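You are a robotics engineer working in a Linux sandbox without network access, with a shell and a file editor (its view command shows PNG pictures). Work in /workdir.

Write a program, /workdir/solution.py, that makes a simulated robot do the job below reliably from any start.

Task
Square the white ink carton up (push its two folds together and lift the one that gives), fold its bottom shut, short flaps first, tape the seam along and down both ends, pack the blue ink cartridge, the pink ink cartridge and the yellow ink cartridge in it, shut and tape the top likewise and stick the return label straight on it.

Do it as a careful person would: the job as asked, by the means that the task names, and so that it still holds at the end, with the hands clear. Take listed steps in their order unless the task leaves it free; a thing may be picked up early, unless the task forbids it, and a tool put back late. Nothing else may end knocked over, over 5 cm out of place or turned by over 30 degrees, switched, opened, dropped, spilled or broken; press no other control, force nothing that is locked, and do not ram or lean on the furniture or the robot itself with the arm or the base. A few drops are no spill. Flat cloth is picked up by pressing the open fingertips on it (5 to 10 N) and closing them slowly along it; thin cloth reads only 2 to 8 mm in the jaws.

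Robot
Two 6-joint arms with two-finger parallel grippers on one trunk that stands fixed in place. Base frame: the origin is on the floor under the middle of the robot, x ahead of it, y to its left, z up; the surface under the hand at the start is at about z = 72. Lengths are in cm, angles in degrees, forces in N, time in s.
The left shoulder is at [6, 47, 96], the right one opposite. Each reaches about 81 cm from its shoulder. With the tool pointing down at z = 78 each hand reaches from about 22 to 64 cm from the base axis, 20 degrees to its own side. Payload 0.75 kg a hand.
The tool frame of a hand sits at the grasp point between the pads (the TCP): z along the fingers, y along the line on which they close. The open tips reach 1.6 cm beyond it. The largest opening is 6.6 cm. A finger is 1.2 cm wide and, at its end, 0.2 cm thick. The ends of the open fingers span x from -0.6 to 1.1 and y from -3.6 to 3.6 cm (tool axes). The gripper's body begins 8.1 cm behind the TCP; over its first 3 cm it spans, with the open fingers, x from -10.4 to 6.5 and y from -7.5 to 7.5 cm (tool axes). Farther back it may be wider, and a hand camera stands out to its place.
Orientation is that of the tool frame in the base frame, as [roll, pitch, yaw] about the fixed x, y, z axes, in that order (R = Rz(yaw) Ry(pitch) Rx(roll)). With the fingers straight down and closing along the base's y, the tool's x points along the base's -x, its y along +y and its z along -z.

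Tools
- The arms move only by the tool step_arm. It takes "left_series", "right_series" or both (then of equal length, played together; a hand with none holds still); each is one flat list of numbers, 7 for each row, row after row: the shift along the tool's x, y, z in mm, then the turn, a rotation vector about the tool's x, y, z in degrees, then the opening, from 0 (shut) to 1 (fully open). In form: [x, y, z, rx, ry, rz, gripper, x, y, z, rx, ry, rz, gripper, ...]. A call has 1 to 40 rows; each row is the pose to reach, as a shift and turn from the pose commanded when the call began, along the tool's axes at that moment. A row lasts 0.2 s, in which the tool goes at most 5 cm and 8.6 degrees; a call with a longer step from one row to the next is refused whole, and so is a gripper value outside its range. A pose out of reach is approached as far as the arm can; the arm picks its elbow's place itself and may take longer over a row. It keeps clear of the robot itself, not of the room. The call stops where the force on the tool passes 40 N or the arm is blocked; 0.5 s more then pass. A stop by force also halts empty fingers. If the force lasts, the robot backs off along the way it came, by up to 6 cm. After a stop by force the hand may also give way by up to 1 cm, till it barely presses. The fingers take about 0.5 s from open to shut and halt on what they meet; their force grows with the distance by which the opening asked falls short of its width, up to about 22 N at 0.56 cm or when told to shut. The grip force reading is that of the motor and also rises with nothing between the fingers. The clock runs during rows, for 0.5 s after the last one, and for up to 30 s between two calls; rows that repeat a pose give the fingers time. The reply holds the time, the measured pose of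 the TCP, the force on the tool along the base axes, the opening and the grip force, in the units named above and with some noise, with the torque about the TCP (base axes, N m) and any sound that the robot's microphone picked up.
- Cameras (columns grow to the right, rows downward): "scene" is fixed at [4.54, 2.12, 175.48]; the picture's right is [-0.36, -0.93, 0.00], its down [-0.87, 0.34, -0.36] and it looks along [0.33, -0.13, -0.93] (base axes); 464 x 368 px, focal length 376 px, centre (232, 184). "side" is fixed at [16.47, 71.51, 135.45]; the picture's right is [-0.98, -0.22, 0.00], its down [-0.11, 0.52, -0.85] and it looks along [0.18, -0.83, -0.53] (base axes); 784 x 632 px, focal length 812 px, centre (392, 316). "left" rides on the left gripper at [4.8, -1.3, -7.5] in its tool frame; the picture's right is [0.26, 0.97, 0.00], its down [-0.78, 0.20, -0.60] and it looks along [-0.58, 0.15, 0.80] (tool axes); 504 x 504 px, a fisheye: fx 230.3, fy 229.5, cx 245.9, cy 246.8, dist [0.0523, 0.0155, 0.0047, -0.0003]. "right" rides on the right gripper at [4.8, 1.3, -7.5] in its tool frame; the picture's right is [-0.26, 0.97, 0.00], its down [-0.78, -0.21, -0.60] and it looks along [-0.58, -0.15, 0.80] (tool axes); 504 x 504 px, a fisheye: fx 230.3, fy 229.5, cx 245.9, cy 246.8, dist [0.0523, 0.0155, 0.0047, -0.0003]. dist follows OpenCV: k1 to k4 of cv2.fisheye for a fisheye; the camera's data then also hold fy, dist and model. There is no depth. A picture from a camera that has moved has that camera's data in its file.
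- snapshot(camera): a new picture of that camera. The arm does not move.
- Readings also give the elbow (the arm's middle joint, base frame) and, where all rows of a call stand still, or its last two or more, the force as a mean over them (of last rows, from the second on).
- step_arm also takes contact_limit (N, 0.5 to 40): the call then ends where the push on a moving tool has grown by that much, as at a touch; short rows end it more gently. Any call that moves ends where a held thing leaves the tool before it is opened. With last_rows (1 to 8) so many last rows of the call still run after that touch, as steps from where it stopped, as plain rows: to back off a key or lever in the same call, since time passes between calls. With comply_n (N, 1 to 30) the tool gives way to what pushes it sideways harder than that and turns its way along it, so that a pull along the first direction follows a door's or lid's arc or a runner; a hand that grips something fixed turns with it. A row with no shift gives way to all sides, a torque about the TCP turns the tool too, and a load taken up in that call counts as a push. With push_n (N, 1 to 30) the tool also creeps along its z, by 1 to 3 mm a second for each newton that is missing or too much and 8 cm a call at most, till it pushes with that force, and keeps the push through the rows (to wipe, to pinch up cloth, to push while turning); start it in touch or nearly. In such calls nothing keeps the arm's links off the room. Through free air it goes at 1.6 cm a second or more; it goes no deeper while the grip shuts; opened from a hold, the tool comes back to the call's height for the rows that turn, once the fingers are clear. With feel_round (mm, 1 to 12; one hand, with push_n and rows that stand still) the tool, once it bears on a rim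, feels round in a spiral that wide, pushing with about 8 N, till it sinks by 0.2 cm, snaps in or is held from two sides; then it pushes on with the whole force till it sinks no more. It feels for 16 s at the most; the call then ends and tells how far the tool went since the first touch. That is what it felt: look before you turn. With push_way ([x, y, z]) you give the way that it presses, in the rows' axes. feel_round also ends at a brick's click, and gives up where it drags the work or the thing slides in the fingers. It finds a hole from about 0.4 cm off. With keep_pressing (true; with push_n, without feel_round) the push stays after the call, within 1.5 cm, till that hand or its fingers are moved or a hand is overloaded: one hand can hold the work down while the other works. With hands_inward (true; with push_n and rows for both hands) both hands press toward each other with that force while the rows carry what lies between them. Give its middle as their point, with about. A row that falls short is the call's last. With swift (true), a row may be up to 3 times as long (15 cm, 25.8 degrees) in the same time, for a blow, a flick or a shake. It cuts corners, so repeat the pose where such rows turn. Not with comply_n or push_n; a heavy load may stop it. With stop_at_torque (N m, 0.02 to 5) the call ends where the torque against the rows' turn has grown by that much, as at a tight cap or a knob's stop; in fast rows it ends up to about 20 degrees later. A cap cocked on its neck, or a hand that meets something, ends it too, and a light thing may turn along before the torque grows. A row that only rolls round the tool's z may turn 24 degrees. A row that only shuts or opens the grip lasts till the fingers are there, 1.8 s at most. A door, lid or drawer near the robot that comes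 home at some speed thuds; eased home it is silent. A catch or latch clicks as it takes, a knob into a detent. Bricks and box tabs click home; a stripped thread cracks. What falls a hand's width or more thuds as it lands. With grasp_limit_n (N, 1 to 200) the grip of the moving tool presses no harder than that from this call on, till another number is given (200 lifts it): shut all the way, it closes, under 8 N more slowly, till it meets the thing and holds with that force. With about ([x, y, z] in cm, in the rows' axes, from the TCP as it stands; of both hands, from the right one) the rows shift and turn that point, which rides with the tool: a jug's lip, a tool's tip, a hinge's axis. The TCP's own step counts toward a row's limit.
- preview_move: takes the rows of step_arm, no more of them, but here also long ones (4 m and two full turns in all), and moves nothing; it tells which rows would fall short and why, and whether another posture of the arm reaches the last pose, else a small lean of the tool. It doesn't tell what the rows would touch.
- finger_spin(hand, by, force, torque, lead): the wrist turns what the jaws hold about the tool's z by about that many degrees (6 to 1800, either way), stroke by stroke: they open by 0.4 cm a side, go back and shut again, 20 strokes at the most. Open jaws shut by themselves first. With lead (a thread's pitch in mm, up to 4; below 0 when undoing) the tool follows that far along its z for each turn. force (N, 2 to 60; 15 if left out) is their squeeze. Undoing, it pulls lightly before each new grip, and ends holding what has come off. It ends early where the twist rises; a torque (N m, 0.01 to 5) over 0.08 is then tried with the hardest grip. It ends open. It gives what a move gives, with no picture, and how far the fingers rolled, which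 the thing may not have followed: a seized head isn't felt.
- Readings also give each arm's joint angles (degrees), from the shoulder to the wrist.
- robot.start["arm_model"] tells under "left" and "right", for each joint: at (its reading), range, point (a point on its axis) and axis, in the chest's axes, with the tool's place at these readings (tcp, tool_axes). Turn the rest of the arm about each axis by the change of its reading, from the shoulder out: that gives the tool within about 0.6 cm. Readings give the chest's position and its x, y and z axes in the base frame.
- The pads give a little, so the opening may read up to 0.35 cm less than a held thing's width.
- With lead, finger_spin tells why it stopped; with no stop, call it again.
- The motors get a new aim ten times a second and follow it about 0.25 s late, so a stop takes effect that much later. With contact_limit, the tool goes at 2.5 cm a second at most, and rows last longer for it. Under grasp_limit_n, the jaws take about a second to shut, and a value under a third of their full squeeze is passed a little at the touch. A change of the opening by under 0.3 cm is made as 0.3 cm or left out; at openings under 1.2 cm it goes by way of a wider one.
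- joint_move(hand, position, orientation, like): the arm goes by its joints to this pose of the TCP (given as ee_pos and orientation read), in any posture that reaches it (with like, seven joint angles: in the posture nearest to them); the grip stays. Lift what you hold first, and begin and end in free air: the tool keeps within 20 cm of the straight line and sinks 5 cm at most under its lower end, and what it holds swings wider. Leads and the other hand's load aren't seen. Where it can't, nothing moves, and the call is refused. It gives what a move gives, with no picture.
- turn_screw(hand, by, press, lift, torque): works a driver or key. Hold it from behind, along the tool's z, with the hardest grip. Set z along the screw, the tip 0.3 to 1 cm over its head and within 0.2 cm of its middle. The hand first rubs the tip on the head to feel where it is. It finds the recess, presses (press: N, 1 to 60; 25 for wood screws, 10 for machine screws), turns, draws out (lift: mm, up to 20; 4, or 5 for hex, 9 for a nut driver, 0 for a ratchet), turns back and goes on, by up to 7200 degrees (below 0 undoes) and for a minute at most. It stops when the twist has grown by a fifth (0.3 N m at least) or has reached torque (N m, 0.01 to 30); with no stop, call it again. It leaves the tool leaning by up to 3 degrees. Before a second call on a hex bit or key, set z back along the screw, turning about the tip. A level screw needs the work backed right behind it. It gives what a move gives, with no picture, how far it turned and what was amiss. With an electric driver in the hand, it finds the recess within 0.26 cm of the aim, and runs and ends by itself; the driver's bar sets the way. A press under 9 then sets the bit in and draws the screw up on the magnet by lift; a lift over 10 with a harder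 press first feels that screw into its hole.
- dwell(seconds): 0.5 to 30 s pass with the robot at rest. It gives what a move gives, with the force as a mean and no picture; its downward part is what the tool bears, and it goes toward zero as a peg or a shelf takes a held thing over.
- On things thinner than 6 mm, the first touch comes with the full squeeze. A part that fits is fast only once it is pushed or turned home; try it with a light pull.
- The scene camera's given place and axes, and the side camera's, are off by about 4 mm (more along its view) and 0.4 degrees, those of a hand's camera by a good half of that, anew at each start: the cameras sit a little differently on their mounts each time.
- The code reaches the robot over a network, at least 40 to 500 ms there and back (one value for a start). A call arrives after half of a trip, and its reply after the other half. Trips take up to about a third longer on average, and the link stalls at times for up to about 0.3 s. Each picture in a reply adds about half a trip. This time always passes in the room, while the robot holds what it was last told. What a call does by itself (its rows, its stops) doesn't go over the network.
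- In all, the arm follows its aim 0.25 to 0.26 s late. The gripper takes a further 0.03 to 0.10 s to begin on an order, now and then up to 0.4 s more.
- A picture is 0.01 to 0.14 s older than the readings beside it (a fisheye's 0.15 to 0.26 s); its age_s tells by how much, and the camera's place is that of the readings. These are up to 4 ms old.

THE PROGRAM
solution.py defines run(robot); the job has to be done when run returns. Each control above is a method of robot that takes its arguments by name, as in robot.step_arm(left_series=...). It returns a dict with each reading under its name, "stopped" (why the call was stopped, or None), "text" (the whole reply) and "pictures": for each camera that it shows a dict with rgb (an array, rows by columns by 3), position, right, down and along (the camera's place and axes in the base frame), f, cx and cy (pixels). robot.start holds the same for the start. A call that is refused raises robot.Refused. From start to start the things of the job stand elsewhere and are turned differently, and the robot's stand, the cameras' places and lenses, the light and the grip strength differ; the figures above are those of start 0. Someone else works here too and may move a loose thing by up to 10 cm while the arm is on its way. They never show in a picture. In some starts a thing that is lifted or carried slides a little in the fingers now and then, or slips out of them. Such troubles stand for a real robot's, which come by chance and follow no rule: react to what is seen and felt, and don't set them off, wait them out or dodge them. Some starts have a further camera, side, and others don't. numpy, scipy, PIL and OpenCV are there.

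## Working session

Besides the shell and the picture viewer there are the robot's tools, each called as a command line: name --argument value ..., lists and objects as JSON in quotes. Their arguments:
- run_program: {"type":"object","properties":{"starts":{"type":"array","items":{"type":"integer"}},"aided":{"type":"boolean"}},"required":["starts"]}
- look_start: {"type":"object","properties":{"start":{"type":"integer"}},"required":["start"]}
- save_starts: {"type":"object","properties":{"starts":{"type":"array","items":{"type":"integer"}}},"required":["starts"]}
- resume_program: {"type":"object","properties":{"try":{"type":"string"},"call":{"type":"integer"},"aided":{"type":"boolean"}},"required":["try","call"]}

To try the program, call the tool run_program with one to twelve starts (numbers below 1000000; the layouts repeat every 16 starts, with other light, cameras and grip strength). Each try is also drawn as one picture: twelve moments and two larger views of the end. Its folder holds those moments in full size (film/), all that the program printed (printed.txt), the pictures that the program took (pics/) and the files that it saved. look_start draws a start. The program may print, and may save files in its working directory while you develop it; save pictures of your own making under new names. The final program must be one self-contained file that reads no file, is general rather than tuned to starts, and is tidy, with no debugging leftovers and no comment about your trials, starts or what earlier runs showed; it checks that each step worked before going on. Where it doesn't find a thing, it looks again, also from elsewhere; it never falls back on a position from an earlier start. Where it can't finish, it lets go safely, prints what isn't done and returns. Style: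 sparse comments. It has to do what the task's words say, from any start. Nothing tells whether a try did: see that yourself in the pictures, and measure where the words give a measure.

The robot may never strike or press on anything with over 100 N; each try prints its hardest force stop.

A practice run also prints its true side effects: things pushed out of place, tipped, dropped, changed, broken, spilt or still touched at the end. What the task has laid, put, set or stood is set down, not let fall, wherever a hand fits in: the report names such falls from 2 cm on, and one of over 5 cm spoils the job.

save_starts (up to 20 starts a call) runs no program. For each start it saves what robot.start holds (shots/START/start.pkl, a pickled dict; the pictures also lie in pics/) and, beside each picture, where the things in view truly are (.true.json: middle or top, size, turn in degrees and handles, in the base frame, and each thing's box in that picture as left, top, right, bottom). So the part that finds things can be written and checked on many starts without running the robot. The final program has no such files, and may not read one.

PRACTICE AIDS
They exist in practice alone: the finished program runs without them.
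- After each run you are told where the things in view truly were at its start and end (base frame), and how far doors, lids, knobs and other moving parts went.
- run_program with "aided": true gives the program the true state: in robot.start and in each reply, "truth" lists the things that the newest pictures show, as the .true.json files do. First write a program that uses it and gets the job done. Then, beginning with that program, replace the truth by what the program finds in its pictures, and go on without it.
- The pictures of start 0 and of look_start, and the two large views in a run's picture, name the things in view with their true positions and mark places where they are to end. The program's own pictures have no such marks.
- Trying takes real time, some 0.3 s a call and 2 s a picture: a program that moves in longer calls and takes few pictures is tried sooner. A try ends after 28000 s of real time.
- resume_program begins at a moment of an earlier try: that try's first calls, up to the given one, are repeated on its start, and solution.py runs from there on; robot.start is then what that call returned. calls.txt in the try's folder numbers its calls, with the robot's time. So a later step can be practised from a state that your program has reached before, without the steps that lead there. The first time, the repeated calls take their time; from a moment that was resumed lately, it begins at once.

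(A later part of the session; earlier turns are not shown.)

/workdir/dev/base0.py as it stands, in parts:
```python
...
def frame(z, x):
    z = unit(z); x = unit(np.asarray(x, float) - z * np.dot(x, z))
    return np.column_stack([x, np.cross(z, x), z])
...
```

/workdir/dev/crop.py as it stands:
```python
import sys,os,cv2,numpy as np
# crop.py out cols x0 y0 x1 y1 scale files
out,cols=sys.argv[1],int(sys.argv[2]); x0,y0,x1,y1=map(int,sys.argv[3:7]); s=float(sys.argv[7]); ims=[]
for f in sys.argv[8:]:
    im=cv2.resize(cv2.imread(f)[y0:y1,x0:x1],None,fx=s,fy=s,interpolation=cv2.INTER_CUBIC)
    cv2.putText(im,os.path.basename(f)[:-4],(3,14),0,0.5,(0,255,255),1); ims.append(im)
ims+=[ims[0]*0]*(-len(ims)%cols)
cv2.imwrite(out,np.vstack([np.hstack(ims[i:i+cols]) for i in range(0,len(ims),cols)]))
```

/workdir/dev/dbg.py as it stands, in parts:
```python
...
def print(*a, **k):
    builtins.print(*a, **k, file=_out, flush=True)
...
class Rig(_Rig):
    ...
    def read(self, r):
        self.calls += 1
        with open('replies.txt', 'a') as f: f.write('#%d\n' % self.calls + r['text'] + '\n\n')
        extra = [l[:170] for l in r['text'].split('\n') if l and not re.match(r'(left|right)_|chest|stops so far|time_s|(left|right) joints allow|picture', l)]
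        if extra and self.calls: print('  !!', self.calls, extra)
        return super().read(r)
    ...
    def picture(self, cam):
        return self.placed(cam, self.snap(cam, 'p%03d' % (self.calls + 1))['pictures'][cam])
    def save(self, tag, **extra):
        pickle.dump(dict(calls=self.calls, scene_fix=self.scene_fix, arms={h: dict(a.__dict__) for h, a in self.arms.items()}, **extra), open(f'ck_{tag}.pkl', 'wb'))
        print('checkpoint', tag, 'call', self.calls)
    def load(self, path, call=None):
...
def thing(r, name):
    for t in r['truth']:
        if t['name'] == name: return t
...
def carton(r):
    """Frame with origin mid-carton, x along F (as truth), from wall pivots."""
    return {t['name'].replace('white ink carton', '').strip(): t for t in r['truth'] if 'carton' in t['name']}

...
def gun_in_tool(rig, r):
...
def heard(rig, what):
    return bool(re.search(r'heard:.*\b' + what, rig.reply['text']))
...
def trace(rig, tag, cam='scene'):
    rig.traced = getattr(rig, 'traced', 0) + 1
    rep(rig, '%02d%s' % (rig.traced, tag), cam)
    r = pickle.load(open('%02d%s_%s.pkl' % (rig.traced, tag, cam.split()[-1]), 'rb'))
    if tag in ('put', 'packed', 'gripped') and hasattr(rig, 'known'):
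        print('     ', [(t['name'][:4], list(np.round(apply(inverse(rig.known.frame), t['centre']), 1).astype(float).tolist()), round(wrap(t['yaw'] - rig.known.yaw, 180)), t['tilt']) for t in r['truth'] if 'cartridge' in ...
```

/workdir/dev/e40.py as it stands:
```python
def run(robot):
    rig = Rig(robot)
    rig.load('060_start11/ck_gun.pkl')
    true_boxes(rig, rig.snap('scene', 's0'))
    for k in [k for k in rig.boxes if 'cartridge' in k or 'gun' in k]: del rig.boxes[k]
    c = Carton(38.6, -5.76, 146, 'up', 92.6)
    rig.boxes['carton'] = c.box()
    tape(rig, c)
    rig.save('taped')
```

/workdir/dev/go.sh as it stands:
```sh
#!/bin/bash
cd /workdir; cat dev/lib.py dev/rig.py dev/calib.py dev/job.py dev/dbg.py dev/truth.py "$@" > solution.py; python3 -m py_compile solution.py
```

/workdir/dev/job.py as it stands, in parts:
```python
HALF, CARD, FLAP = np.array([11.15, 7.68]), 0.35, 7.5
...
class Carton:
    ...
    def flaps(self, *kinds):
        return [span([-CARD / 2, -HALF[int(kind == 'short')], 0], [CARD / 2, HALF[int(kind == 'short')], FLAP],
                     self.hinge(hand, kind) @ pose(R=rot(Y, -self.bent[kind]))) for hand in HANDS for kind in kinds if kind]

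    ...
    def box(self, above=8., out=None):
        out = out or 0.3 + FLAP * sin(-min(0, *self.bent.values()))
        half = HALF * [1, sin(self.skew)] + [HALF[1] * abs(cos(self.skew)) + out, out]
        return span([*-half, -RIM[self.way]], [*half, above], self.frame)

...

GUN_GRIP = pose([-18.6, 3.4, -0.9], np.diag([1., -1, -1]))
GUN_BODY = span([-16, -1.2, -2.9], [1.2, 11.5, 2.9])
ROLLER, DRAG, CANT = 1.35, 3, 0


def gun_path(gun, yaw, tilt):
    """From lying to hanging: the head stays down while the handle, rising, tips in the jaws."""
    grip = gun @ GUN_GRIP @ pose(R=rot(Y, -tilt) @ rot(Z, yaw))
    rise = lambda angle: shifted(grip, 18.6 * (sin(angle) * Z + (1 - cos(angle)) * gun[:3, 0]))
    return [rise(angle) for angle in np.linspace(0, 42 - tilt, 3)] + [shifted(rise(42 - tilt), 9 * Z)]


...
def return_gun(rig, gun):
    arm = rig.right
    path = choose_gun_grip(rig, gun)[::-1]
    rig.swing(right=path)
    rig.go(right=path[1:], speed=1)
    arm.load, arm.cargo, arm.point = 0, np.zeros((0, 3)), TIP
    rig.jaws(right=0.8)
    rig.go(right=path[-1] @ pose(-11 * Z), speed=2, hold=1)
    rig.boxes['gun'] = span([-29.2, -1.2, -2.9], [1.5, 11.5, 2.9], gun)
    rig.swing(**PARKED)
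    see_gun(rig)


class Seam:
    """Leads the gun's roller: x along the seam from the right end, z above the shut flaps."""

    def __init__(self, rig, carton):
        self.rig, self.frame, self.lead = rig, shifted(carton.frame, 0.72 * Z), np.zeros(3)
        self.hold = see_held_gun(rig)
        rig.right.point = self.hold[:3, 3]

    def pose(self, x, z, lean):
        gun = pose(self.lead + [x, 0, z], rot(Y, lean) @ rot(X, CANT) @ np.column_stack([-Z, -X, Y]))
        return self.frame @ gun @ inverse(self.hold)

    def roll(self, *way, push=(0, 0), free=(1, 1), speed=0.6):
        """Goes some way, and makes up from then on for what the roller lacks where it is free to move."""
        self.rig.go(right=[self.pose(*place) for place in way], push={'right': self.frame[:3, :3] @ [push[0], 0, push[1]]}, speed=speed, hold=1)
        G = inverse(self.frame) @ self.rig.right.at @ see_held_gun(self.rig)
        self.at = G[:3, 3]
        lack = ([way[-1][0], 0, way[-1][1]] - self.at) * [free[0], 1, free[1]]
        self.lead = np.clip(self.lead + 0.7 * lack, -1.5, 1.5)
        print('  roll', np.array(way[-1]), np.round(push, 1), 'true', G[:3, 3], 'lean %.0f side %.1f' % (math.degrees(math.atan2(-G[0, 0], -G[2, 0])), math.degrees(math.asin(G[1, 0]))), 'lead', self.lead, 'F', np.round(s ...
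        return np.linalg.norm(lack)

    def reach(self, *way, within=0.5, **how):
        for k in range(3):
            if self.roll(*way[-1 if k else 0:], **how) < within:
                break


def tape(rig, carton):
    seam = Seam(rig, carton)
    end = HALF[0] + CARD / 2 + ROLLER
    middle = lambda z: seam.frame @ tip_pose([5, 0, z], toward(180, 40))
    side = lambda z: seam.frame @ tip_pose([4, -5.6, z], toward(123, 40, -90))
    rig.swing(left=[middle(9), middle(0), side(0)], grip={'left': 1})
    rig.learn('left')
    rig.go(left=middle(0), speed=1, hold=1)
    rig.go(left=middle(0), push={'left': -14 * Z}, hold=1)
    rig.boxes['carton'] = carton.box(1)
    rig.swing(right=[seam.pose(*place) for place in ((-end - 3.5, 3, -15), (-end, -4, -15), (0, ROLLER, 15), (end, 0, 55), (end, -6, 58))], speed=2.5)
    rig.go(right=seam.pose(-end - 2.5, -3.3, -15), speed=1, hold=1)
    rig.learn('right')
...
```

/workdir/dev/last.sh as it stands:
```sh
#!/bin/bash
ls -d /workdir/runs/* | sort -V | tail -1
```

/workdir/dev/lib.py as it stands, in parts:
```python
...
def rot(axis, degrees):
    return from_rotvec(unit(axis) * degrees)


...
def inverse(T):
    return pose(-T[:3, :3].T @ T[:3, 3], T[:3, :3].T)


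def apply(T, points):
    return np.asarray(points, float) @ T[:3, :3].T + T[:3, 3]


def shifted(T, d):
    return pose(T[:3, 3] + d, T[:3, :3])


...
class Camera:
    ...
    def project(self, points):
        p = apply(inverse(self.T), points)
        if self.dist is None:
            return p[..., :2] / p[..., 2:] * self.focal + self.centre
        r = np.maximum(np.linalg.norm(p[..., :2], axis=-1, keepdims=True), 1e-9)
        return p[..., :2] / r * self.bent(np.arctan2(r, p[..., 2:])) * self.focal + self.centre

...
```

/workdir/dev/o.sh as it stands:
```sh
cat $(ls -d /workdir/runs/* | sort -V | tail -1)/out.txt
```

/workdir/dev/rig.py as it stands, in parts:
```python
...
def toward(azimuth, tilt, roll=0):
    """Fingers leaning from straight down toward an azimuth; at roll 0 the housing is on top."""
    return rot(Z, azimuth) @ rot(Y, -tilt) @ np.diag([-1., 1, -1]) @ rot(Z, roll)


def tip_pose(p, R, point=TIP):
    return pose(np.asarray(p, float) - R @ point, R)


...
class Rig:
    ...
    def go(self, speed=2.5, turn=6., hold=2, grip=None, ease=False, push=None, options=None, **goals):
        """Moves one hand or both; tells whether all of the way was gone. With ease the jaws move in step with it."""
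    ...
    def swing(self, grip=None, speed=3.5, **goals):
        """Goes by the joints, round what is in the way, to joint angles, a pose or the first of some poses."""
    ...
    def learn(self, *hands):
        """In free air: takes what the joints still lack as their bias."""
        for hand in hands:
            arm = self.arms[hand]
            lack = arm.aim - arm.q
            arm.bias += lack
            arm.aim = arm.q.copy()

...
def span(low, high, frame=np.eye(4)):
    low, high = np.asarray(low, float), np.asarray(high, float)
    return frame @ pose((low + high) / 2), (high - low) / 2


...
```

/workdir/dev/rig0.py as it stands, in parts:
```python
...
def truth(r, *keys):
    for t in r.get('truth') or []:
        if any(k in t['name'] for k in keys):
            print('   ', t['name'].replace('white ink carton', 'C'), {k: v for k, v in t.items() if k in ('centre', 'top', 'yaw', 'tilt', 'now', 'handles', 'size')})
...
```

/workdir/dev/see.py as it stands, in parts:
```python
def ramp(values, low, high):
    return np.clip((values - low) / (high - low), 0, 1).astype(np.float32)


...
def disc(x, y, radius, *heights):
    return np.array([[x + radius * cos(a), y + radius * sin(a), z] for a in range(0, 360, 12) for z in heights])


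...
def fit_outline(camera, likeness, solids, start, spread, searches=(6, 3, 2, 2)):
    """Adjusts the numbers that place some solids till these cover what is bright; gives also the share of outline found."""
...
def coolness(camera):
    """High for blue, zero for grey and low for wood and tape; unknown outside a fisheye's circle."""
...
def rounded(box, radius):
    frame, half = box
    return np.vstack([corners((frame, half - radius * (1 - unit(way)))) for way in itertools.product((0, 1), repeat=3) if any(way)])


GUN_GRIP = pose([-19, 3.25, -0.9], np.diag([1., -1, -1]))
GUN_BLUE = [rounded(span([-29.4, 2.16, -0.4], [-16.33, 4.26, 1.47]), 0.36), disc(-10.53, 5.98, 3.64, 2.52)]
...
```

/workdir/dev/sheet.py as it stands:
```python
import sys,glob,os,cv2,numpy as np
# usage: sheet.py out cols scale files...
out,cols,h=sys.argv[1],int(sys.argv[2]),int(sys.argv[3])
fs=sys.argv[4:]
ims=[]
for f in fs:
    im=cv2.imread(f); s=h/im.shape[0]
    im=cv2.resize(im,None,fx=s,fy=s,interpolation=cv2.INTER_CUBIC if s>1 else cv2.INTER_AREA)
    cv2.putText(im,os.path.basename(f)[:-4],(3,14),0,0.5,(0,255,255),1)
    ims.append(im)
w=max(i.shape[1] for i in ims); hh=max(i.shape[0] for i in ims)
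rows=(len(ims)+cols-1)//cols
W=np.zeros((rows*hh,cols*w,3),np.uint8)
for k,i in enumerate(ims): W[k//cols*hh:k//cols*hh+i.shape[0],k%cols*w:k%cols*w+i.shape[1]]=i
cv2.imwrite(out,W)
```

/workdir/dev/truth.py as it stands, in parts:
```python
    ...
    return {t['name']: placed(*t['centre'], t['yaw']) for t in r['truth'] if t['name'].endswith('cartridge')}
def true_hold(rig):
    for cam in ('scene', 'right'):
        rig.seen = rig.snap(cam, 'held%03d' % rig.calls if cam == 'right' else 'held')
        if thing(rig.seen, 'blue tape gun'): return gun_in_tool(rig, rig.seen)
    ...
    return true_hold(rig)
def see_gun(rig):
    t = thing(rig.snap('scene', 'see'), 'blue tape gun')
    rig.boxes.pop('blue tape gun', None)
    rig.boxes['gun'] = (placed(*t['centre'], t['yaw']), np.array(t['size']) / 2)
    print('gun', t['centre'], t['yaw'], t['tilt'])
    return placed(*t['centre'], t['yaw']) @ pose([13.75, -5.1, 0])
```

```bash
cd /workdir; python3 - <<'E'
s = open('dev/see.py').read()
i = s.index('GUN_GRIP =')
s = s[:i] + '''ROLLER = 1.2
GUN_BLUE = [rounded(span([-29.4, 2.16, -1.4], [-16.35, 4.3, 1.5]), 0.4), disc(-10.54, 5.95, 3.67, 2.52)]
GUN_TAPE = np.vstack([disc(0, 0, ROLLER, -2.4, 2.4), disc(-10.54, 5.95, 5.35, -2.4, 2.4)])


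def see_held_gun(rig):
    """The gun's frame, which lies in its roller, in the tool's; the handle turns, slides and twists between the pads."""
    camera, tool = rig.picture('right'), rig.right.at
    hold = lambda x: pose([0.35, x[1], 0.5], rot(Y, x[2]) @ rot(Z, x[3]) @ rot(X, x[4] + 180)) @ pose([-x[0], -3.25, 1.65])
    solids, likeness = lambda x: [apply(tool @ hold(x), part) for part in GUN_BLUE], coolness(camera)
    x, share = max((fit_outline(camera, likeness, solids, [-19.2, 0, droop, 0, -2.5], [0.5, 0.2, 10, 3, 1], (40, 25, 12, 6, 3, 2))
                    for droop in (-44, -34, -20)), key=lambda fit: fit[1])
    rig.fitted = np.r_[x, share]
    return hold(x)


def see_roller(rig, hold):
    """By how much the roller, hovering over the carton, lies off its reckoned place, in the gun's frame."""
    camera, gun = rig.picture('scene'), rig.right.at @ hold
    near = np.hypot(*(np.indices(camera.rgb.shape[:2]) - camera.project(gun[:3, 3])[::-1, None, None])) < 20
    likeness = np.where(near, ramp(-coolness(camera), 0.08, 0.3), math.nan)
    x, share = fit_outline(camera, likeness, lambda x: [apply(gun, GUN_TAPE + [0, *x])], [0, 0], [1, 1], (7, 4, 2, 2))
    print('  roller seen', x, share)
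    return np.array([0, *x])
'''
open('dev/see.py', 'w').write(s)

s = open('dev/job.py').read()
s = s.replace('''GUN_GRIP = pose([-18.6, 3.4, -0.9], np.diag([1., -1, -1]))
GUN_BODY = span([-16, -1.2, -2.9], [1.2, 11.5, 2.9])
ROLLER, DRAG, CANT = 1.35, 3, 0
''', '''GUN_GRIP = pose([-19, 3.3, -0.9], np.diag([1., -1, -1]))
GUN_BODY = span([-16.3, -1.2, -2.9], [1.2, 11.3, 2.9])
''')
i = s.index('class Seam:')
s = s[:i] + '''class Seam:
    """Leads the gun's roller: x along the seam from the right end, z above the shut flaps."""

    def __init__(self, rig, carton):
        self.rig, self.frame = rig, shifted(carton.frame, 0.52 * Z)
        self.lead, self.fix, self.cant = np.zeros(3), np.zeros(3), 0.5
        self.hold = see_held_gun(rig)
        rig.right.point = self.hold[:3, 3]

    def pose(self, x, z, lean):
        gun = pose(self.lead + [x, 0, z], rot(Y, lean) @ rot(X, self.cant) @ np.column_stack([-Z, -X, Y]))
        return self.frame @ gun @ inverse(self.hold)

    def sight(self):
        hold = see_held_gun(self.rig)
        self.fix = see_roller(self.rig, hold)
        self.hold = hold @ pose(self.fix)

    def roll(self, *way, push=(0, 0), within=0.6):
        """Goes some way and makes up for what the roller then lacks; tells whether tape was heard to run."""
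        x, z, lean = way[-1]
        free, extra = np.array([abs(push[0]) <= abs(push[1]), 1, abs(push[1]) <= abs(push[0])]), np.zeros(3)
        for _ in range(3):
            self.rig.go(right=[self.pose(*place) for place in way], push={'right': self.frame[:3, :3] @ [push[0], 0, push[1]]}, speed=0.6, hold=2)
            gun = inverse(self.frame) @ self.rig.right.at @ see_held_gun(self.rig) @ pose(self.fix)
            lack = ([x, 0, z] - gun[:3, 3]) * free
            self.cant -= max(0, math.degrees(math.asin(gun[1, 0])) - 2.5)
            kept = 0.8 * lack * (Y if any(push) else 1)
            self.lead, extra = np.clip(self.lead + kept, -2, 2), np.clip(extra + 0.8 * lack - kept, -1.2, 1.2)
            seam_report(self, (x, z, lean), push, gun)
            if np.linalg.norm(lack) < within:
                break
            way = [(x + extra[0], z + extra[2], lean)]
        return self.rig.heard('rip') > 0

    def press(self, x, z, lean):
        """Presses on an end wall till the tape takes; gives that force."""
        self.rig.heard('rip')
        for force in range(6, 14, 2):
            if self.roll((x, z, lean), push=(-np.sign(x) * force, 0), within=1):
                break
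        return force


def tape(rig, carton):
    seam = Seam(rig, carton)
    end = HALF[0] + CARD / 2 + ROLLER
    middle = lambda z: seam.frame @ tip_pose([5, 0, z], toward(180, 40))
    side = lambda z: seam.frame @ tip_pose([4, -5.6, z], toward(123, 40, -90))
    rig.swing(left=[middle(9), middle(0), side(0)], grip={'left': 1})
    rig.learn('left')
    rig.go(left=middle(0.2), speed=1, hold=1)
    rig.go(left=middle(0.2), push={'left': -14 * Z}, hold=1)
    rig.boxes['carton'] = carton.box(1)
    rig.swing(right=[seam.pose(*place) for place in ((-9, 7, -15), (-end, -4, -15), (0, ROLLER, 15), (end, 0, 50), (end, -6, 52))], speed=2.5)
    rig.go(right=seam.pose(-7, 3, -15), speed=1, hold=2)
    rig.learn('right')
    seam.sight()
    rig.save('hover')
    seam.roll((-end - 1.5, 3, -15), (-end - 1.2, -3.4, -15), within=0.4)
    force = seam.press(-end, -3.4, -15)
    seam.roll((-end, -0.6, -15), push=(force + 1, 2))
    seam.roll((-end - 0.4, -0.2, -15), (-end - 0.2, 2, -12))
    seam.roll((-10.3, 2, -8))
    force, silent = 8, 0
    for x in np.linspace(-10.3, 10.3, 10):
        silent = 0 if seam.roll((x, ROLLER, np.interp(x, [-10, 10], [-8, 28])), push=(2, -force)) else silent + 1
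        force = min(12, force + 2 * (silent > 1))
        if -5 < x < -3:
            rig.go(left=middle(4), push={'left': 0 * Z}, hold=0)
            rig.go(left=[side(3), side(0.2)], grip={'left': 0}, ease=True, speed=1.5, hold=1)
            rig.go(left=side(0.2), push={'left': -14 * Z}, hold=1)
    rig.save('far', seam={k: v for k, v in seam.__dict__.items() if k != 'rig'})
    seam.roll((10.8, 1.9, 32), (end + 0.6, 1, 52), within=0.8)
    seam.roll((end + 0.9, -2, 52), within=0.5)
    force = seam.press(end, -2, 52)
    for z in (-3.8, -5.6):
        seam.roll((end, z, 52), push=(-force - 1, -2))
    trace(rig, 'leg', 'side scene')
    for lean in (42, 34, 26):
        seam.roll((end, -5.6, lean), push=(-6, 0), within=2)
        if rig.heard('snap'):
            break
    rig.go(right=[seam.pose(end + 3, -5, 40), seam.pose(end + 3.5, 6, 40)], push={'right': 0 * Z}, speed=1.5, hold=1)
    rig.go(left=side(9), push={'left': 0 * Z}, hold=1)
    trace(rig, 'taped', 'side scene')
'''
s = s.replace('18.6 * (sin', '19 * (sin').replace("span([-29.2, -1.2, -2.9], [1.5, 11.5, 2.9], gun)", "span([-29.5, -1.2, -2.9], [1.2, 11.3, 2.9], gun)")
open('dev/job.py', 'w').write(s)

s = open('dev/truth.py').read()
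i, j = s.index('def true_hold'), s.index('def see_gun')
s = s[:i] + '''def seam_report(seam, goal, push, gun):
    rig = seam.rig
    r = rig.last_truth
    angles = lambda G: '%3.0f %4.1f' % (math.degrees(math.atan2(-G[0, 0], -G[2, 0])), math.degrees(math.asin(G[1, 0])))
    f = lambda v: ','.join('%.1f' % x for x in v)
    line = '  %s p%s seen %s %s' % (f(goal), list(map(int, push)), f(gun[:3, 3]), angles(gun))
    if r.get('truth') and thing(r, 'blue tape gun'):
        G = inverse(seam.frame) @ rig.right.at @ gun_in_tool(rig, r) @ pose([.4, .05, 0])
        line += ' true %s %s' % (f(G[:3, 3]), angles(G))
    print(line, 'lead', f(seam.lead), 'dr %.0f' % rig.fitted[2], ''.join(rig.sounds).replace(',', '').split())
''' + s[j:]
s = s.replace('pose([13.75, -5.1, 0])', 'pose([14.15, -5.05, 0])')
open('dev/truth.py', 'w').write(s)
s = open('dev/dbg.py').read()
s = s.replace("        self.calls += 1\n        pickle.dump(dict(cam", "        self.calls += 1\n        self.last_truth = r\n        pickle.dump(dict(cam")
s = s.replace("|picture', l)]", "|picture|heard: (rip|snap)', l)]")
open('dev/dbg.py', 'w').write(s)
E
sed -i 's#dev/calib.py dev/job.py#dev/calib.py dev/see.py dev/job.py#' dev/go.sh; dev/go.sh dev/e40.py
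```

```text
(no output)
```

resume_program --try "060_start11" --call 458 --aided true

```text
start 11: the program ran to its end; ended at 1101 s after 116 calls; force stops 0; side effects: ink gun is still touched; picture: runs/065_start11/film.png
truly, at the start (base frame, cm): blue ink cartridge middle [34.3, -34.0, 74.6], turned 3.0 degrees; white ink carton inside top [43.3, 0.0, 79.8], turned -90.0 degrees; pink ink cartridge middle [56.4, -33.7, 74.6], turned -82.0 degrees; yellow ink cartridge middle [47.7, -34.0, 74.6], turned 2.0 degrees; return label middle [55.3, 25.5, 79.5], turned -90.0 degrees; white ink carton left bottom flap middle [39.3, 3.5, 72.8], turned to 0.0 degrees (shut 90.0, open 0.0); white ink carton front bottom flap middle [38.9, 0.0, 72.2], turned to 0.0 degrees (shut 90.0, open 0.0); white ink carton left wall middle [47.8, 3.5, 72.8], turned to 2.0 degrees (shut 90.0, open 0.0); white ink carton right bottom flap middle [39.3, -18.5, 72.4], turned to -0.0 degrees (shut 90.0, open 0.0); white ink carton back bottom flap middle [38.9, -15.0, 73.1], turned to 0.0 degrees (shut 90.0, open 0.0); white ink carton left top flap middle [56.3, 3.5, 72.8], turned to 0.0 degrees (shut 90.0, open 0.0); white ink carton right wall middle [47.8, -18.5, 72.4], turned to 2.0 degrees (shut 90.0, open 0.0); white ink carton back wall middle [47.8, -15.0, 73.1], turned to 178.0 degrees (shut 90.0, open 0.0); white ink carton front top flap middle [56.7, 0.0, 72.2], turned to 0.0 degrees (shut 90.0, open 0.0); blue tape gun middle [51.2, -47.3, 74.9], turned -2.0 degrees; label feeder middle [57.9, 25.5, 75.7], turned -90.0 degrees
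truly, at the end (base frame, cm): white ink carton middle [42.2, 1.5, 77.2], turned -35.0 degrees; return label middle [55.3, 25.5, 79.5], turned -90.0 degrees; blue tape gun middle [20.6, 6.7, 102.0], turned -36.0 degrees; white ink carton front top flap middle [40.0, -1.7, 82.3], turned to 90.3 degrees (shut 90.0, open 0.0); white ink carton left top flap middle [32.1, -0.7, 81.7], turned to 93.3 degrees (shut 90.0, open 0.0); white ink carton back top flap middle [36.1, -8.4, 82.3], turned to 89.8 degrees (shut 90.0, open 0.0); white ink carton right top flap middle [44.0, -9.4, 81.9], turned to 90.0 degrees (shut 90.0, open 0.0); white ink carton left wall middle [28.9, 1.4, 77.2], turned to 87.4 degrees (shut 90.0, open 0.0); white ink carton front bottom flap middle [40.0, -1.7, 72.2], turned to 90.0 degrees (shut 90.0, open 0.0); white ink carton back wall middle [33.9, -11.5, 77.2], turned to 92.6 degrees (shut 90.0, open 0.0); white ink carton right wall middle [47.2, -11.4, 77.2], turned to 87.4 degrees (shut 90.0, open 0.0); label feeder middle [57.9, 25.5, 75.7], turned -90.0 degrees
truly, parts that move: white ink carton left bottom flap turns from 90 (shut) to 0 (open) degrees: 0 at the start, 0 to 89.7 on the way, 89.7 at the end; white ink carton front bottom flap turns from 90 (shut) to 0 (open) degrees: 0 at the start, 0 to 90 on the way, 90 at the end; white ink carton left wall turns from 90 (shut) to 0 (open) degrees: 2 at the start, 2 to 87.4 on the way, 87.4 at the end; white ink carton right bottom flap turns from 90 (shut) to 0 (open) degrees: -0 at the start, -0 to 89.7 on the way, 89.7 at the end; white ink carton back bottom flap turns from 90 (shut) to 0 (open) degrees: 0 at the start, 0 to 0 on the way, 0 at the end; white ink carton left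 top flap turns from 90 (shut) to 0 (open) degrees: 0 at the start, 0 to 93.3 on the way, 93.3 at the end; white ink carton right wall turns from 90 (shut) to 0 (open) degrees: 2 at the start, 2 to 87.4 on the way, 87.4 at the end; white ink carton back wall turns from 90 (shut) to 0 (open) degrees: 178 at the start, 92.6 to 178 on the way, 92.6 at the end
```

```bash
cd /workdir; bash dev/o.sh | cut -c1-200
```

```text
  roller seen [-0.25  0.22] 0.24929862
checkpoint hover call 467
  -13.7,-3.4,-15.0 p[0, 0] seen -13.7,-0.1,-3.2 -15  0.1 true -13.7,-0.8,-3.1 -15 -0.1 lead -0.0,0.1,-0.2 dr -46 []
  -12.5,-3.4,-15.0 p[6, 0] seen -12.4,0.0,-3.9 -14  0.8 true -12.3,-0.7,-3.8 -14  0.6 lead -0.0,0.0,-0.2 dr -46 []
  -12.5,-3.4,-15.0 p[8, 0] seen -12.6,-0.2,-4.2 -12  0.5 true -12.4,-0.9,-3.9 -13  0.3 lead -0.0,0.2,-0.2 dr -46 ['rip']
  -12.5,-0.6,-15.0 p[9, 2] seen -12.6,-0.1,-1.3 -11  0.2 true -12.3,-0.9,-1.0 -12  0.0 lead -0.0,0.3,-0.2 dr -46 ['rip']
  -12.5,-0.6,-15.0 p[9, 2] seen -12.6,0.0,-0.8 -11  0.0 true -12.2,-0.8,-0.6 -13 -0.4 lead -0.0,0.3,-0.2 dr -46 ['rip']
  -12.7,2.0,-12.0 p[0, 0] seen -14.6,0.3,0.5  -6  0.2 true -14.1,-0.4,0.9  -8  0.1 lead 1.5,0.1,1.0 dr -46 []
  -12.7,2.0,-12.0 p[0, 0] seen -12.8,0.2,1.8  -7  0.4 true -12.4,-0.3,2.1  -8  0.9 lead 1.6,-0.1,1.1 dr -46 []
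  -10.3,2.0,-8.0 p[0, 0] seen -10.6,-0.1,2.3  -2  0.2 true -10.1,-0.6,2.7  -4  0.3 lead 1.8,-0.0,0.9 dr -46 []
  -10.3,1.2,-8.0 p[2, -8] seen -9.8,0.4,0.8  -2  1.0 true -9.2,-0.3,1.2  -5  0.8 lead 1.8,-0.3,0.9 dr -46 []
  -10.3,1.2,-8.0 p[2, -8] seen -9.0,0.6,1.1  -7  2.2 true -8.8,-0.2,1.3  -8  2.0 lead 1.8,-0.8,0.9 dr -45 ['rip']
  -10.3,1.2,-8.0 p[2, -8] seen -9.2,0.6,1.2  -8  3.7 true -9.2,-0.3,1.2  -8  3.2 lead 1.8,-1.2,0.9 dr -44 ['rip']
  -8.0,1.2,-4.4 p[2, -8] seen -5.6,0.1,1.1  -5  2.7 true -5.5,-0.5,1.2  -6  2.8 lead 1.8,-1.3,0.9 dr -44 ['rip', 'rip']
  -8.0,1.2,-4.4 p[2, -8] seen -6.4,-0.0,1.1  -6  2.8 true -6.1,-0.9,1.3  -7  2.1 lead 1.8,-1.3,0.9 dr -43 ['rip', 'rip']
  -8.0,1.2,-4.4 p[2, -8] seen -6.5,0.0,1.2  -6  2.5 true -6.4,-0.8,1.2  -6  2.3 lead 1.8,-1.3,0.9 dr -43 ['rip', 'rip']
  -5.7,1.2,-0.3 p[2, -8] seen -3.2,0.1,1.1  -1  2.8 true -3.1,-0.4,1.2  -2  3.0 lead 1.8,-1.5,0.9 dr -43 ['rip']
  -5.7,1.2,-0.3 p[2, -8] seen -4.1,0.1,1.1  -2  2.6 true -3.8,-0.4,1.2  -3  2.9 lead 1.8,-1.5,0.9 dr -43 ['rip']
  -5.7,1.2,-0.3 p[2, -8] seen -4.2,0.1,1.1  -2  2.6 true -4.0,-0.6,1.2  -2  2.5 lead 1.8,-1.6,0.9 dr -43 ['rip']
  -3.4,1.2,3.8 p[2, -8] seen -0.8,0.0,1.1   2  2.4 true -0.6,-0.7,1.2   2  2.0 lead 1.8,-1.6,0.9 dr -43 ['rip']
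  -3.4,1.2,3.8 p[2, -8] seen -1.8,0.2,1.2   2  2.7 true -1.8,-0.5,1.2   2  2.5 lead 1.8,-1.7,0.9 dr -43 ['rip', 'rip']
  -3.4,1.2,3.8 p[2, -8] seen -2.0,-0.0,1.2   3  2.4 true -1.7,-0.8,1.2   2  2.0 lead 1.8,-1.7,0.9 dr -43 ['rip', 'rip']
  -1.1,1.2,7.9 p[2, -8] seen 1.3,-0.3,1.1   7  1.9 true 1.6,-0.7,1.2   6  2.2 lead 1.8,-1.5,0.9 dr -43 ['rip']
  -1.1,1.2,7.9 p[2, -8] seen 0.4,-0.2,1.1   7  1.7 true 0.7,-0.7,1.2   6  1.8 lead 1.8,-1.4,0.9 dr -43 ['rip', 'rip']
  -1.1,1.2,7.9 p[2, -8] seen 0.4,-0.1,1.1   7  1.6 true 0.7,-0.9,1.2   6  0.9 lead 1.8,-1.3,0.9 dr -44 ['rip', 'rip']
  1.1,1.2,12.1 p[2, -8] seen 3.6,0.2,1.1  11  1.5 true 4.0,-0.2,1.2  10  2.0 lead 1.8,-1.4,0.9 dr -44 ['rip', 'rip']
  1.1,1.2,12.1 p[2, -8] seen 2.9,-0.3,1.1  11  1.1 true 3.1,-0.7,1.2  10  1.2 lead 1.8,-1.2,0.9 dr -44 ['rip', 'rip']
  1.1,1.2,12.1 p[2, -8] seen 2.8,-0.1,1.1  11  1.3 true 3.1,-0.6,1.2  10  1.2 lead 1.8,-1.1,0.9 dr -44 ['rip', 'rip']
  3.4,1.2,16.2 p[2, -8] seen 5.8,-0.0,1.1  16  1.1 true 6.2,-0.4,1.2  15  1.3 lead 1.8,-1.1,0.9 dr -44 ['rip']
  3.4,1.2,16.2 p[2, -8] seen 5.0,0.1,1.1  15  0.9 true 5.4,-0.2,1.2  14  1.5 lead 1.8,-1.2,0.9 dr -44 ['rip']
  3.4,1.2,16.2 p[2, -8] seen 4.9,0.0,1.1  15  0.9 true 5.4,-0.2,1.2  14  1.5 lead 1.8,-1.2,0.9 dr -44 ['rip']
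  5.7,1.2,20.3 p[2, -8] seen 8.0,-0.3,1.1  20  0.3 true 8.5,-0.6,1.2  19  1.0 lead 1.8,-0.9,0.9 dr -45 ['rip', 'rip']
  5.7,1.2,20.3 p[2, -8] seen 7.3,-0.1,1.1  19  0.5 true 7.7,-0.5,1.2  18  0.5 lead 1.8,-0.9,0.9 dr -44 ['rip', 'rip', 'rip']
  5.7,1.2,20.3 p[2, -8] seen 7.2,0.0,1.1  19  0.6 true 7.7,-0.4,1.2  18  0.5 lead 1.8,-0.9,0.9 dr -44 ['rip', 'rip', 'rip']
  8.0,1.2,24.4 p[2, -8] seen 10.1,-0.0,1.1  24  0.6 true 10.4,-0.3,1.2  24  1.0 lead 1.8,-0.9,0.9 dr -44 ['rip']
  8.0,1.2,24.4 p[2, -8] seen 9.5,-0.1,1.1  24  0.4 true 10.1,-0.2,1.2  22  1.2 lead 1.8,-0.9,0.9 dr -44 ['rip', 'rip']
  8.0,1.2,24.4 p[2, -8] seen 9.4,0.1,1.1  24  0.7 true 9.7,-0.1,1.2  23  1.3 lead 1.8,-1.0,0.9 dr -44 ['rip', 'rip']
  10.3,1.2,28.0 p[2, -8] seen 13.0,0.4,0.2  27  1.2 true 13.6,0.2,0.2  25  2.1 lead 1.8,-1.2,0.9 dr -44 ['rip']
  10.3,1.2,28.0 p[2, -8] seen 12.6,-0.1,-0.1  26  1.0 true 13.0,-0.2,-0.0  25  1.7 lead 1.8,-1.2,0.9 dr -44 ['rip']
  10.3,1.2,28.0 p[2, -8] seen 12.6,0.1,-0.2  25  1.2 true 13.0,-0.3,-0.0  25  1.1 lead 1.8,-1.3,0.9 dr -44 ['rip']
checkpoint far call 546
  13.1,1.0,52.0 p[0, 0] seen 14.8,-0.9,1.4  52 -0.4 true 15.4,-1.1,1.2  51 -0.2 lead 0.5,-0.6,0.6 dr -44 []
  13.1,1.0,52.0 p[0, 0] seen 13.5,-0.1,1.0  52 -0.5 true 14.0,-0.4,0.9  51 -0.1 lead 0.2,-0.5,0.6 dr -45 []
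  13.4,-2.0,52.0 p[0, 0] seen 13.4,0.0,-1.6  52 -0.5 true 13.8,-0.2,-1.7  51 -0.2 lead 0.2,-0.5,0.3 dr -45 []
  12.5,-2.0,52.0 p[-6, 0] seen 12.8,0.1,-2.7  49  0.2 true 13.3,0.0,-2.7  48  0.9 lead 0.2,-0.6,0.3 dr -44 ['rip']
  12.5,-3.8,52.0 p[-7, -2] seen 12.8,0.1,-4.7  49  0.1 true 13.3,-0.1,-4.7  48  0.3 lead 0.2,-0.6,0.3 dr -44 ['rip']
  12.5,-3.8,52.0 p[-7, -2] seen 12.9,0.2,-4.4  49  0.6 true 13.3,0.3,-4.4  48  1.6 lead 0.2,-0.8,0.3 dr -44 ['rip']
  12.5,-3.8,52.0 p[-7, -2] seen 12.8,0.3,-4.3  48  1.4 true 13.4,0.0,-4.4  47  1.2 lead 0.2,-1.0,0.3 dr -44 ['rip']
  12.5,-5.6,52.0 p[-7, -2] seen 12.9,-0.3,-6.6  48  0.5 true 13.2,-0.2,-6.6  48  1.3 lead 0.2,-0.8,0.3 dr -44 ['snap', 'rip']
  12.5,-5.6,52.0 p[-7, -2] seen 13.0,0.1,-6.5  48  0.8 true 13.4,0.2,-6.5  47  1.6 lead 0.2,-0.9,0.3 dr -44 ['snap', 'rip', 'rip']
  12.5,-5.6,52.0 p[-7, -2] seen 12.9,0.2,-6.1  48  1.3 true 13.4,0.1,-6.1  48  1.6 lead 0.2,-1.0,0.3 dr -44 ['snap', 'rip', 'rip']
01leg l 38.9,1.5,82.5 lag -0.5,-0.4,0.2 F 2,0,10 | r 19.9,10.2,91.4 lag -0.6,0.5,1.3 F -4,4,-6 |  C=[42.4, 1.2, 77.2]/-35/90 bt=90 fb=90 ft=90 lt=93 LW=87 rt=90
  12.5,-5.6,42.0 p[-6, 0] seen 13.0,-0.2,-6.1  39  0.8 true 13.5,-0.3,-6.1  38  1.1 lead 0.2,-0.9,0.3 dr -43 ['snap', 'snap']
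02taped l 38.8,1.4,91.6 lag -0.4,-0.3,-0.1 F 0,-0,-1 | r 19.1,11.0,104.7 lag -0.0,-0.1,0.7 F 0,-5,-7 |  C=[42.2, 1.5, 77.2]/-35/90 bt=90 fb=90 ft=90 lt=93 LW=87 rt=90
checkpoint taped call 574
```

```bash
cd /workdir; L=$(bash dev/last.sh); python3 dev/crop.py /tmp/b.png 1 300 160 540 430 2.2 $L/02taped_side.png; python3 dev/crop.py /tmp/c.png 1 170 130 300 240 5.4 $L/02taped_scene.png; python3 dev/sheet.py /tmp/a.png 2 594 /tmp/b.png /tmp/c.png
```

```text
(no output)
```

View /tmp/a.png

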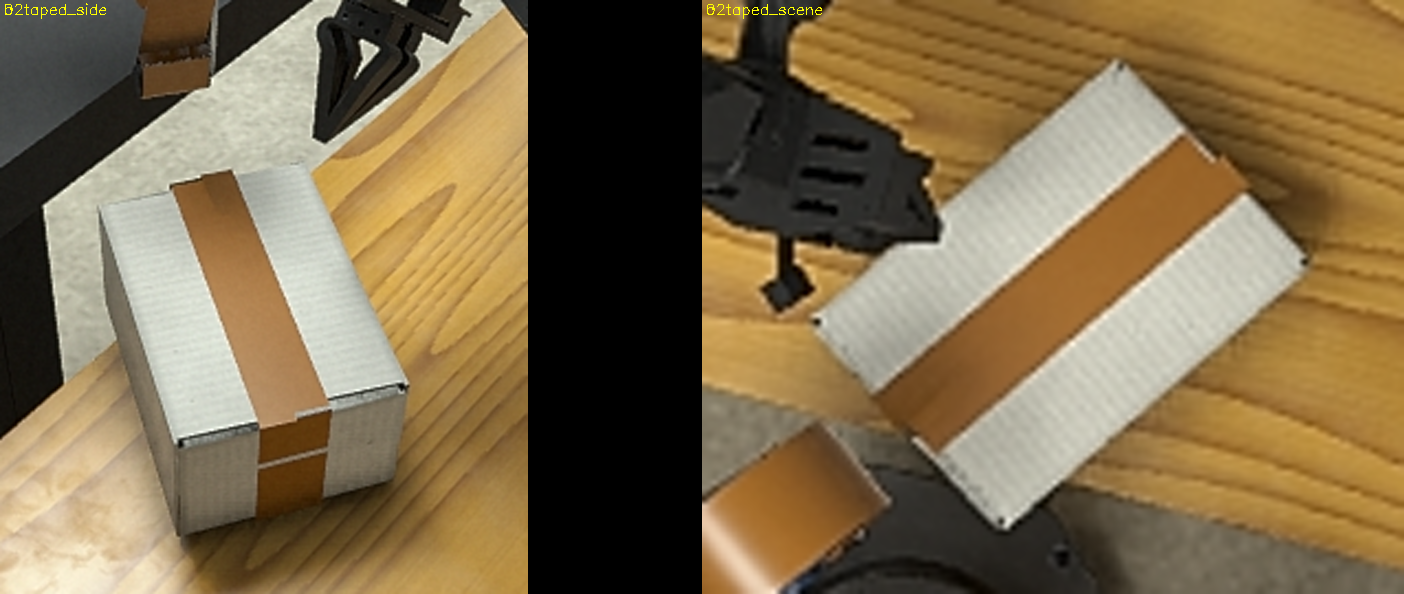

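```bash
cd /workdir; python3 - <<'E'
s = open('dev/job.py').read()
s = s.replace("""        free, extra = np.array([abs(push[0]) <= abs(push[1]), 1, abs(push[1]) <= abs(push[0])]), np.zeros(3)
""", """        free = np.array([abs(push[0]) <= abs(push[1]), 1, abs(push[1]) <= abs(push[0])])
""")
s = s.replace("""            kept = 0.8 * lack * (Y if any(push) else 1)
            self.lead, extra = np.clip(self.lead + kept, -2, 2), np.clip(extra + 0.8 * lack - kept, -1.2, 1.2)
""", """            self.lead = np.clip(self.lead + 0.8 * lack, -2.5, 2.5)
""")
s = s.replace("""            if np.linalg.norm(lack) < within:
                break
            way = [(x + extra[0], z + extra[2], lean)]
""", """            if np.linalg.norm(lack) < within and abs(lack[1]) < 0.55:
                break
            way = way[-1:]
""")
s = s.replace("def roll(self, *way, push=(0, 0), within=0.6)", "def roll(self, *way, push=(0, 0), within=0.8)")
s = s.replace("(-end - 1.2, -3.4, -15), within=0.4)\n    force = seam.press(-end, -3.4, -15)\n    seam.roll((-end, -0.6, -15)", "(-end - 1.2, -4, -15), within=0.5)\n    force = seam.press(-end, -4, -15)\n    seam.roll((-end, -0.8, -15)")
s = s.replace("seam.roll((-10.3, 2, -8))", "seam.roll((-10.6, 2, -8))").replace("np.linspace(-10.3, 10.3, 10)", "np.linspace(-10.6, 10.4, 9)")
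s = s.replace("push=(2, -force)) else", "push=(2, -force), within=0.7 if x > 10 else 2) else").replace("if -5 < x < -3:", "if -4 < x < -2:")
s = s.replace("""    seam.roll((10.8, 1.9, 32), (end + 0.6, 1, 52), within=0.8)
    seam.roll((end + 0.9, -2, 52), within=0.5)
    force = seam.press(end, -2, 52)
    for z in (-3.8, -5.6):
        seam.roll((end, z, 52), push=(-force - 1, -2))
""", """    seam.roll((10.8, 1.9, 32), (end + 0.6, 1, 56), within=1)
    seam.roll((end + 0.9, -1.9, 56), within=0.6)
    force = seam.press(end, -1.9, 56)
    seam.roll((end, -5.1, 56), push=(-force - 1, -2))
""").replace("for lean in (42, 34, 26):\n        seam.roll((end, -5.6, lean), push=(-6, 0), within=2)", "for lean in (42, 34, 26):\n        seam.roll((end, -5.1, lean), push=(-6, 0), within=2)")
s = s.replace("(end, 0, 50), (end, -6, 52))]", "(end, 0, 54), (end, -5, 56))]")
open('dev/job.py', 'w').write(s)
E
cat > /tmp/g.py <<'E'
exec(open('/workdir/dev/env.py').read())
im = cv2.imread('runs/065_start11/02taped_side.png')[370:632, 510:784]
im = cv2.rotate(cv2.resize(im, None, fx=2.6, fy=2.6, interpolation=cv2.INTER_CUBIC), cv2.ROTATE_90_COUNTERCLOCKWISE)
b = cv2.resize(cv2.imread('runs/065_start11/02taped_side.png')[200:337, 550:690], None, fx=5, fy=5.2, interpolation=cv2.INTER_CUBIC)
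cv2.imwrite('/tmp/a.png', np.hstack([im[:712], b[:712]]))
for t in json.load(open('shots/0/pics/' + [f for f in os.listdir('shots/0/pics') if 'scene.true' in f][0])):
    if 'label' in t['name']: print(t)
E
python3 /tmp/g.py
```

```text
Traceback (most recent call last):
  File "/tmp/g.py", line 7, in <module>
    if 'label' in t['name']: print(t)
                  ~^^^^^^^^
TypeError: string indices must be integers, not 'str'
```

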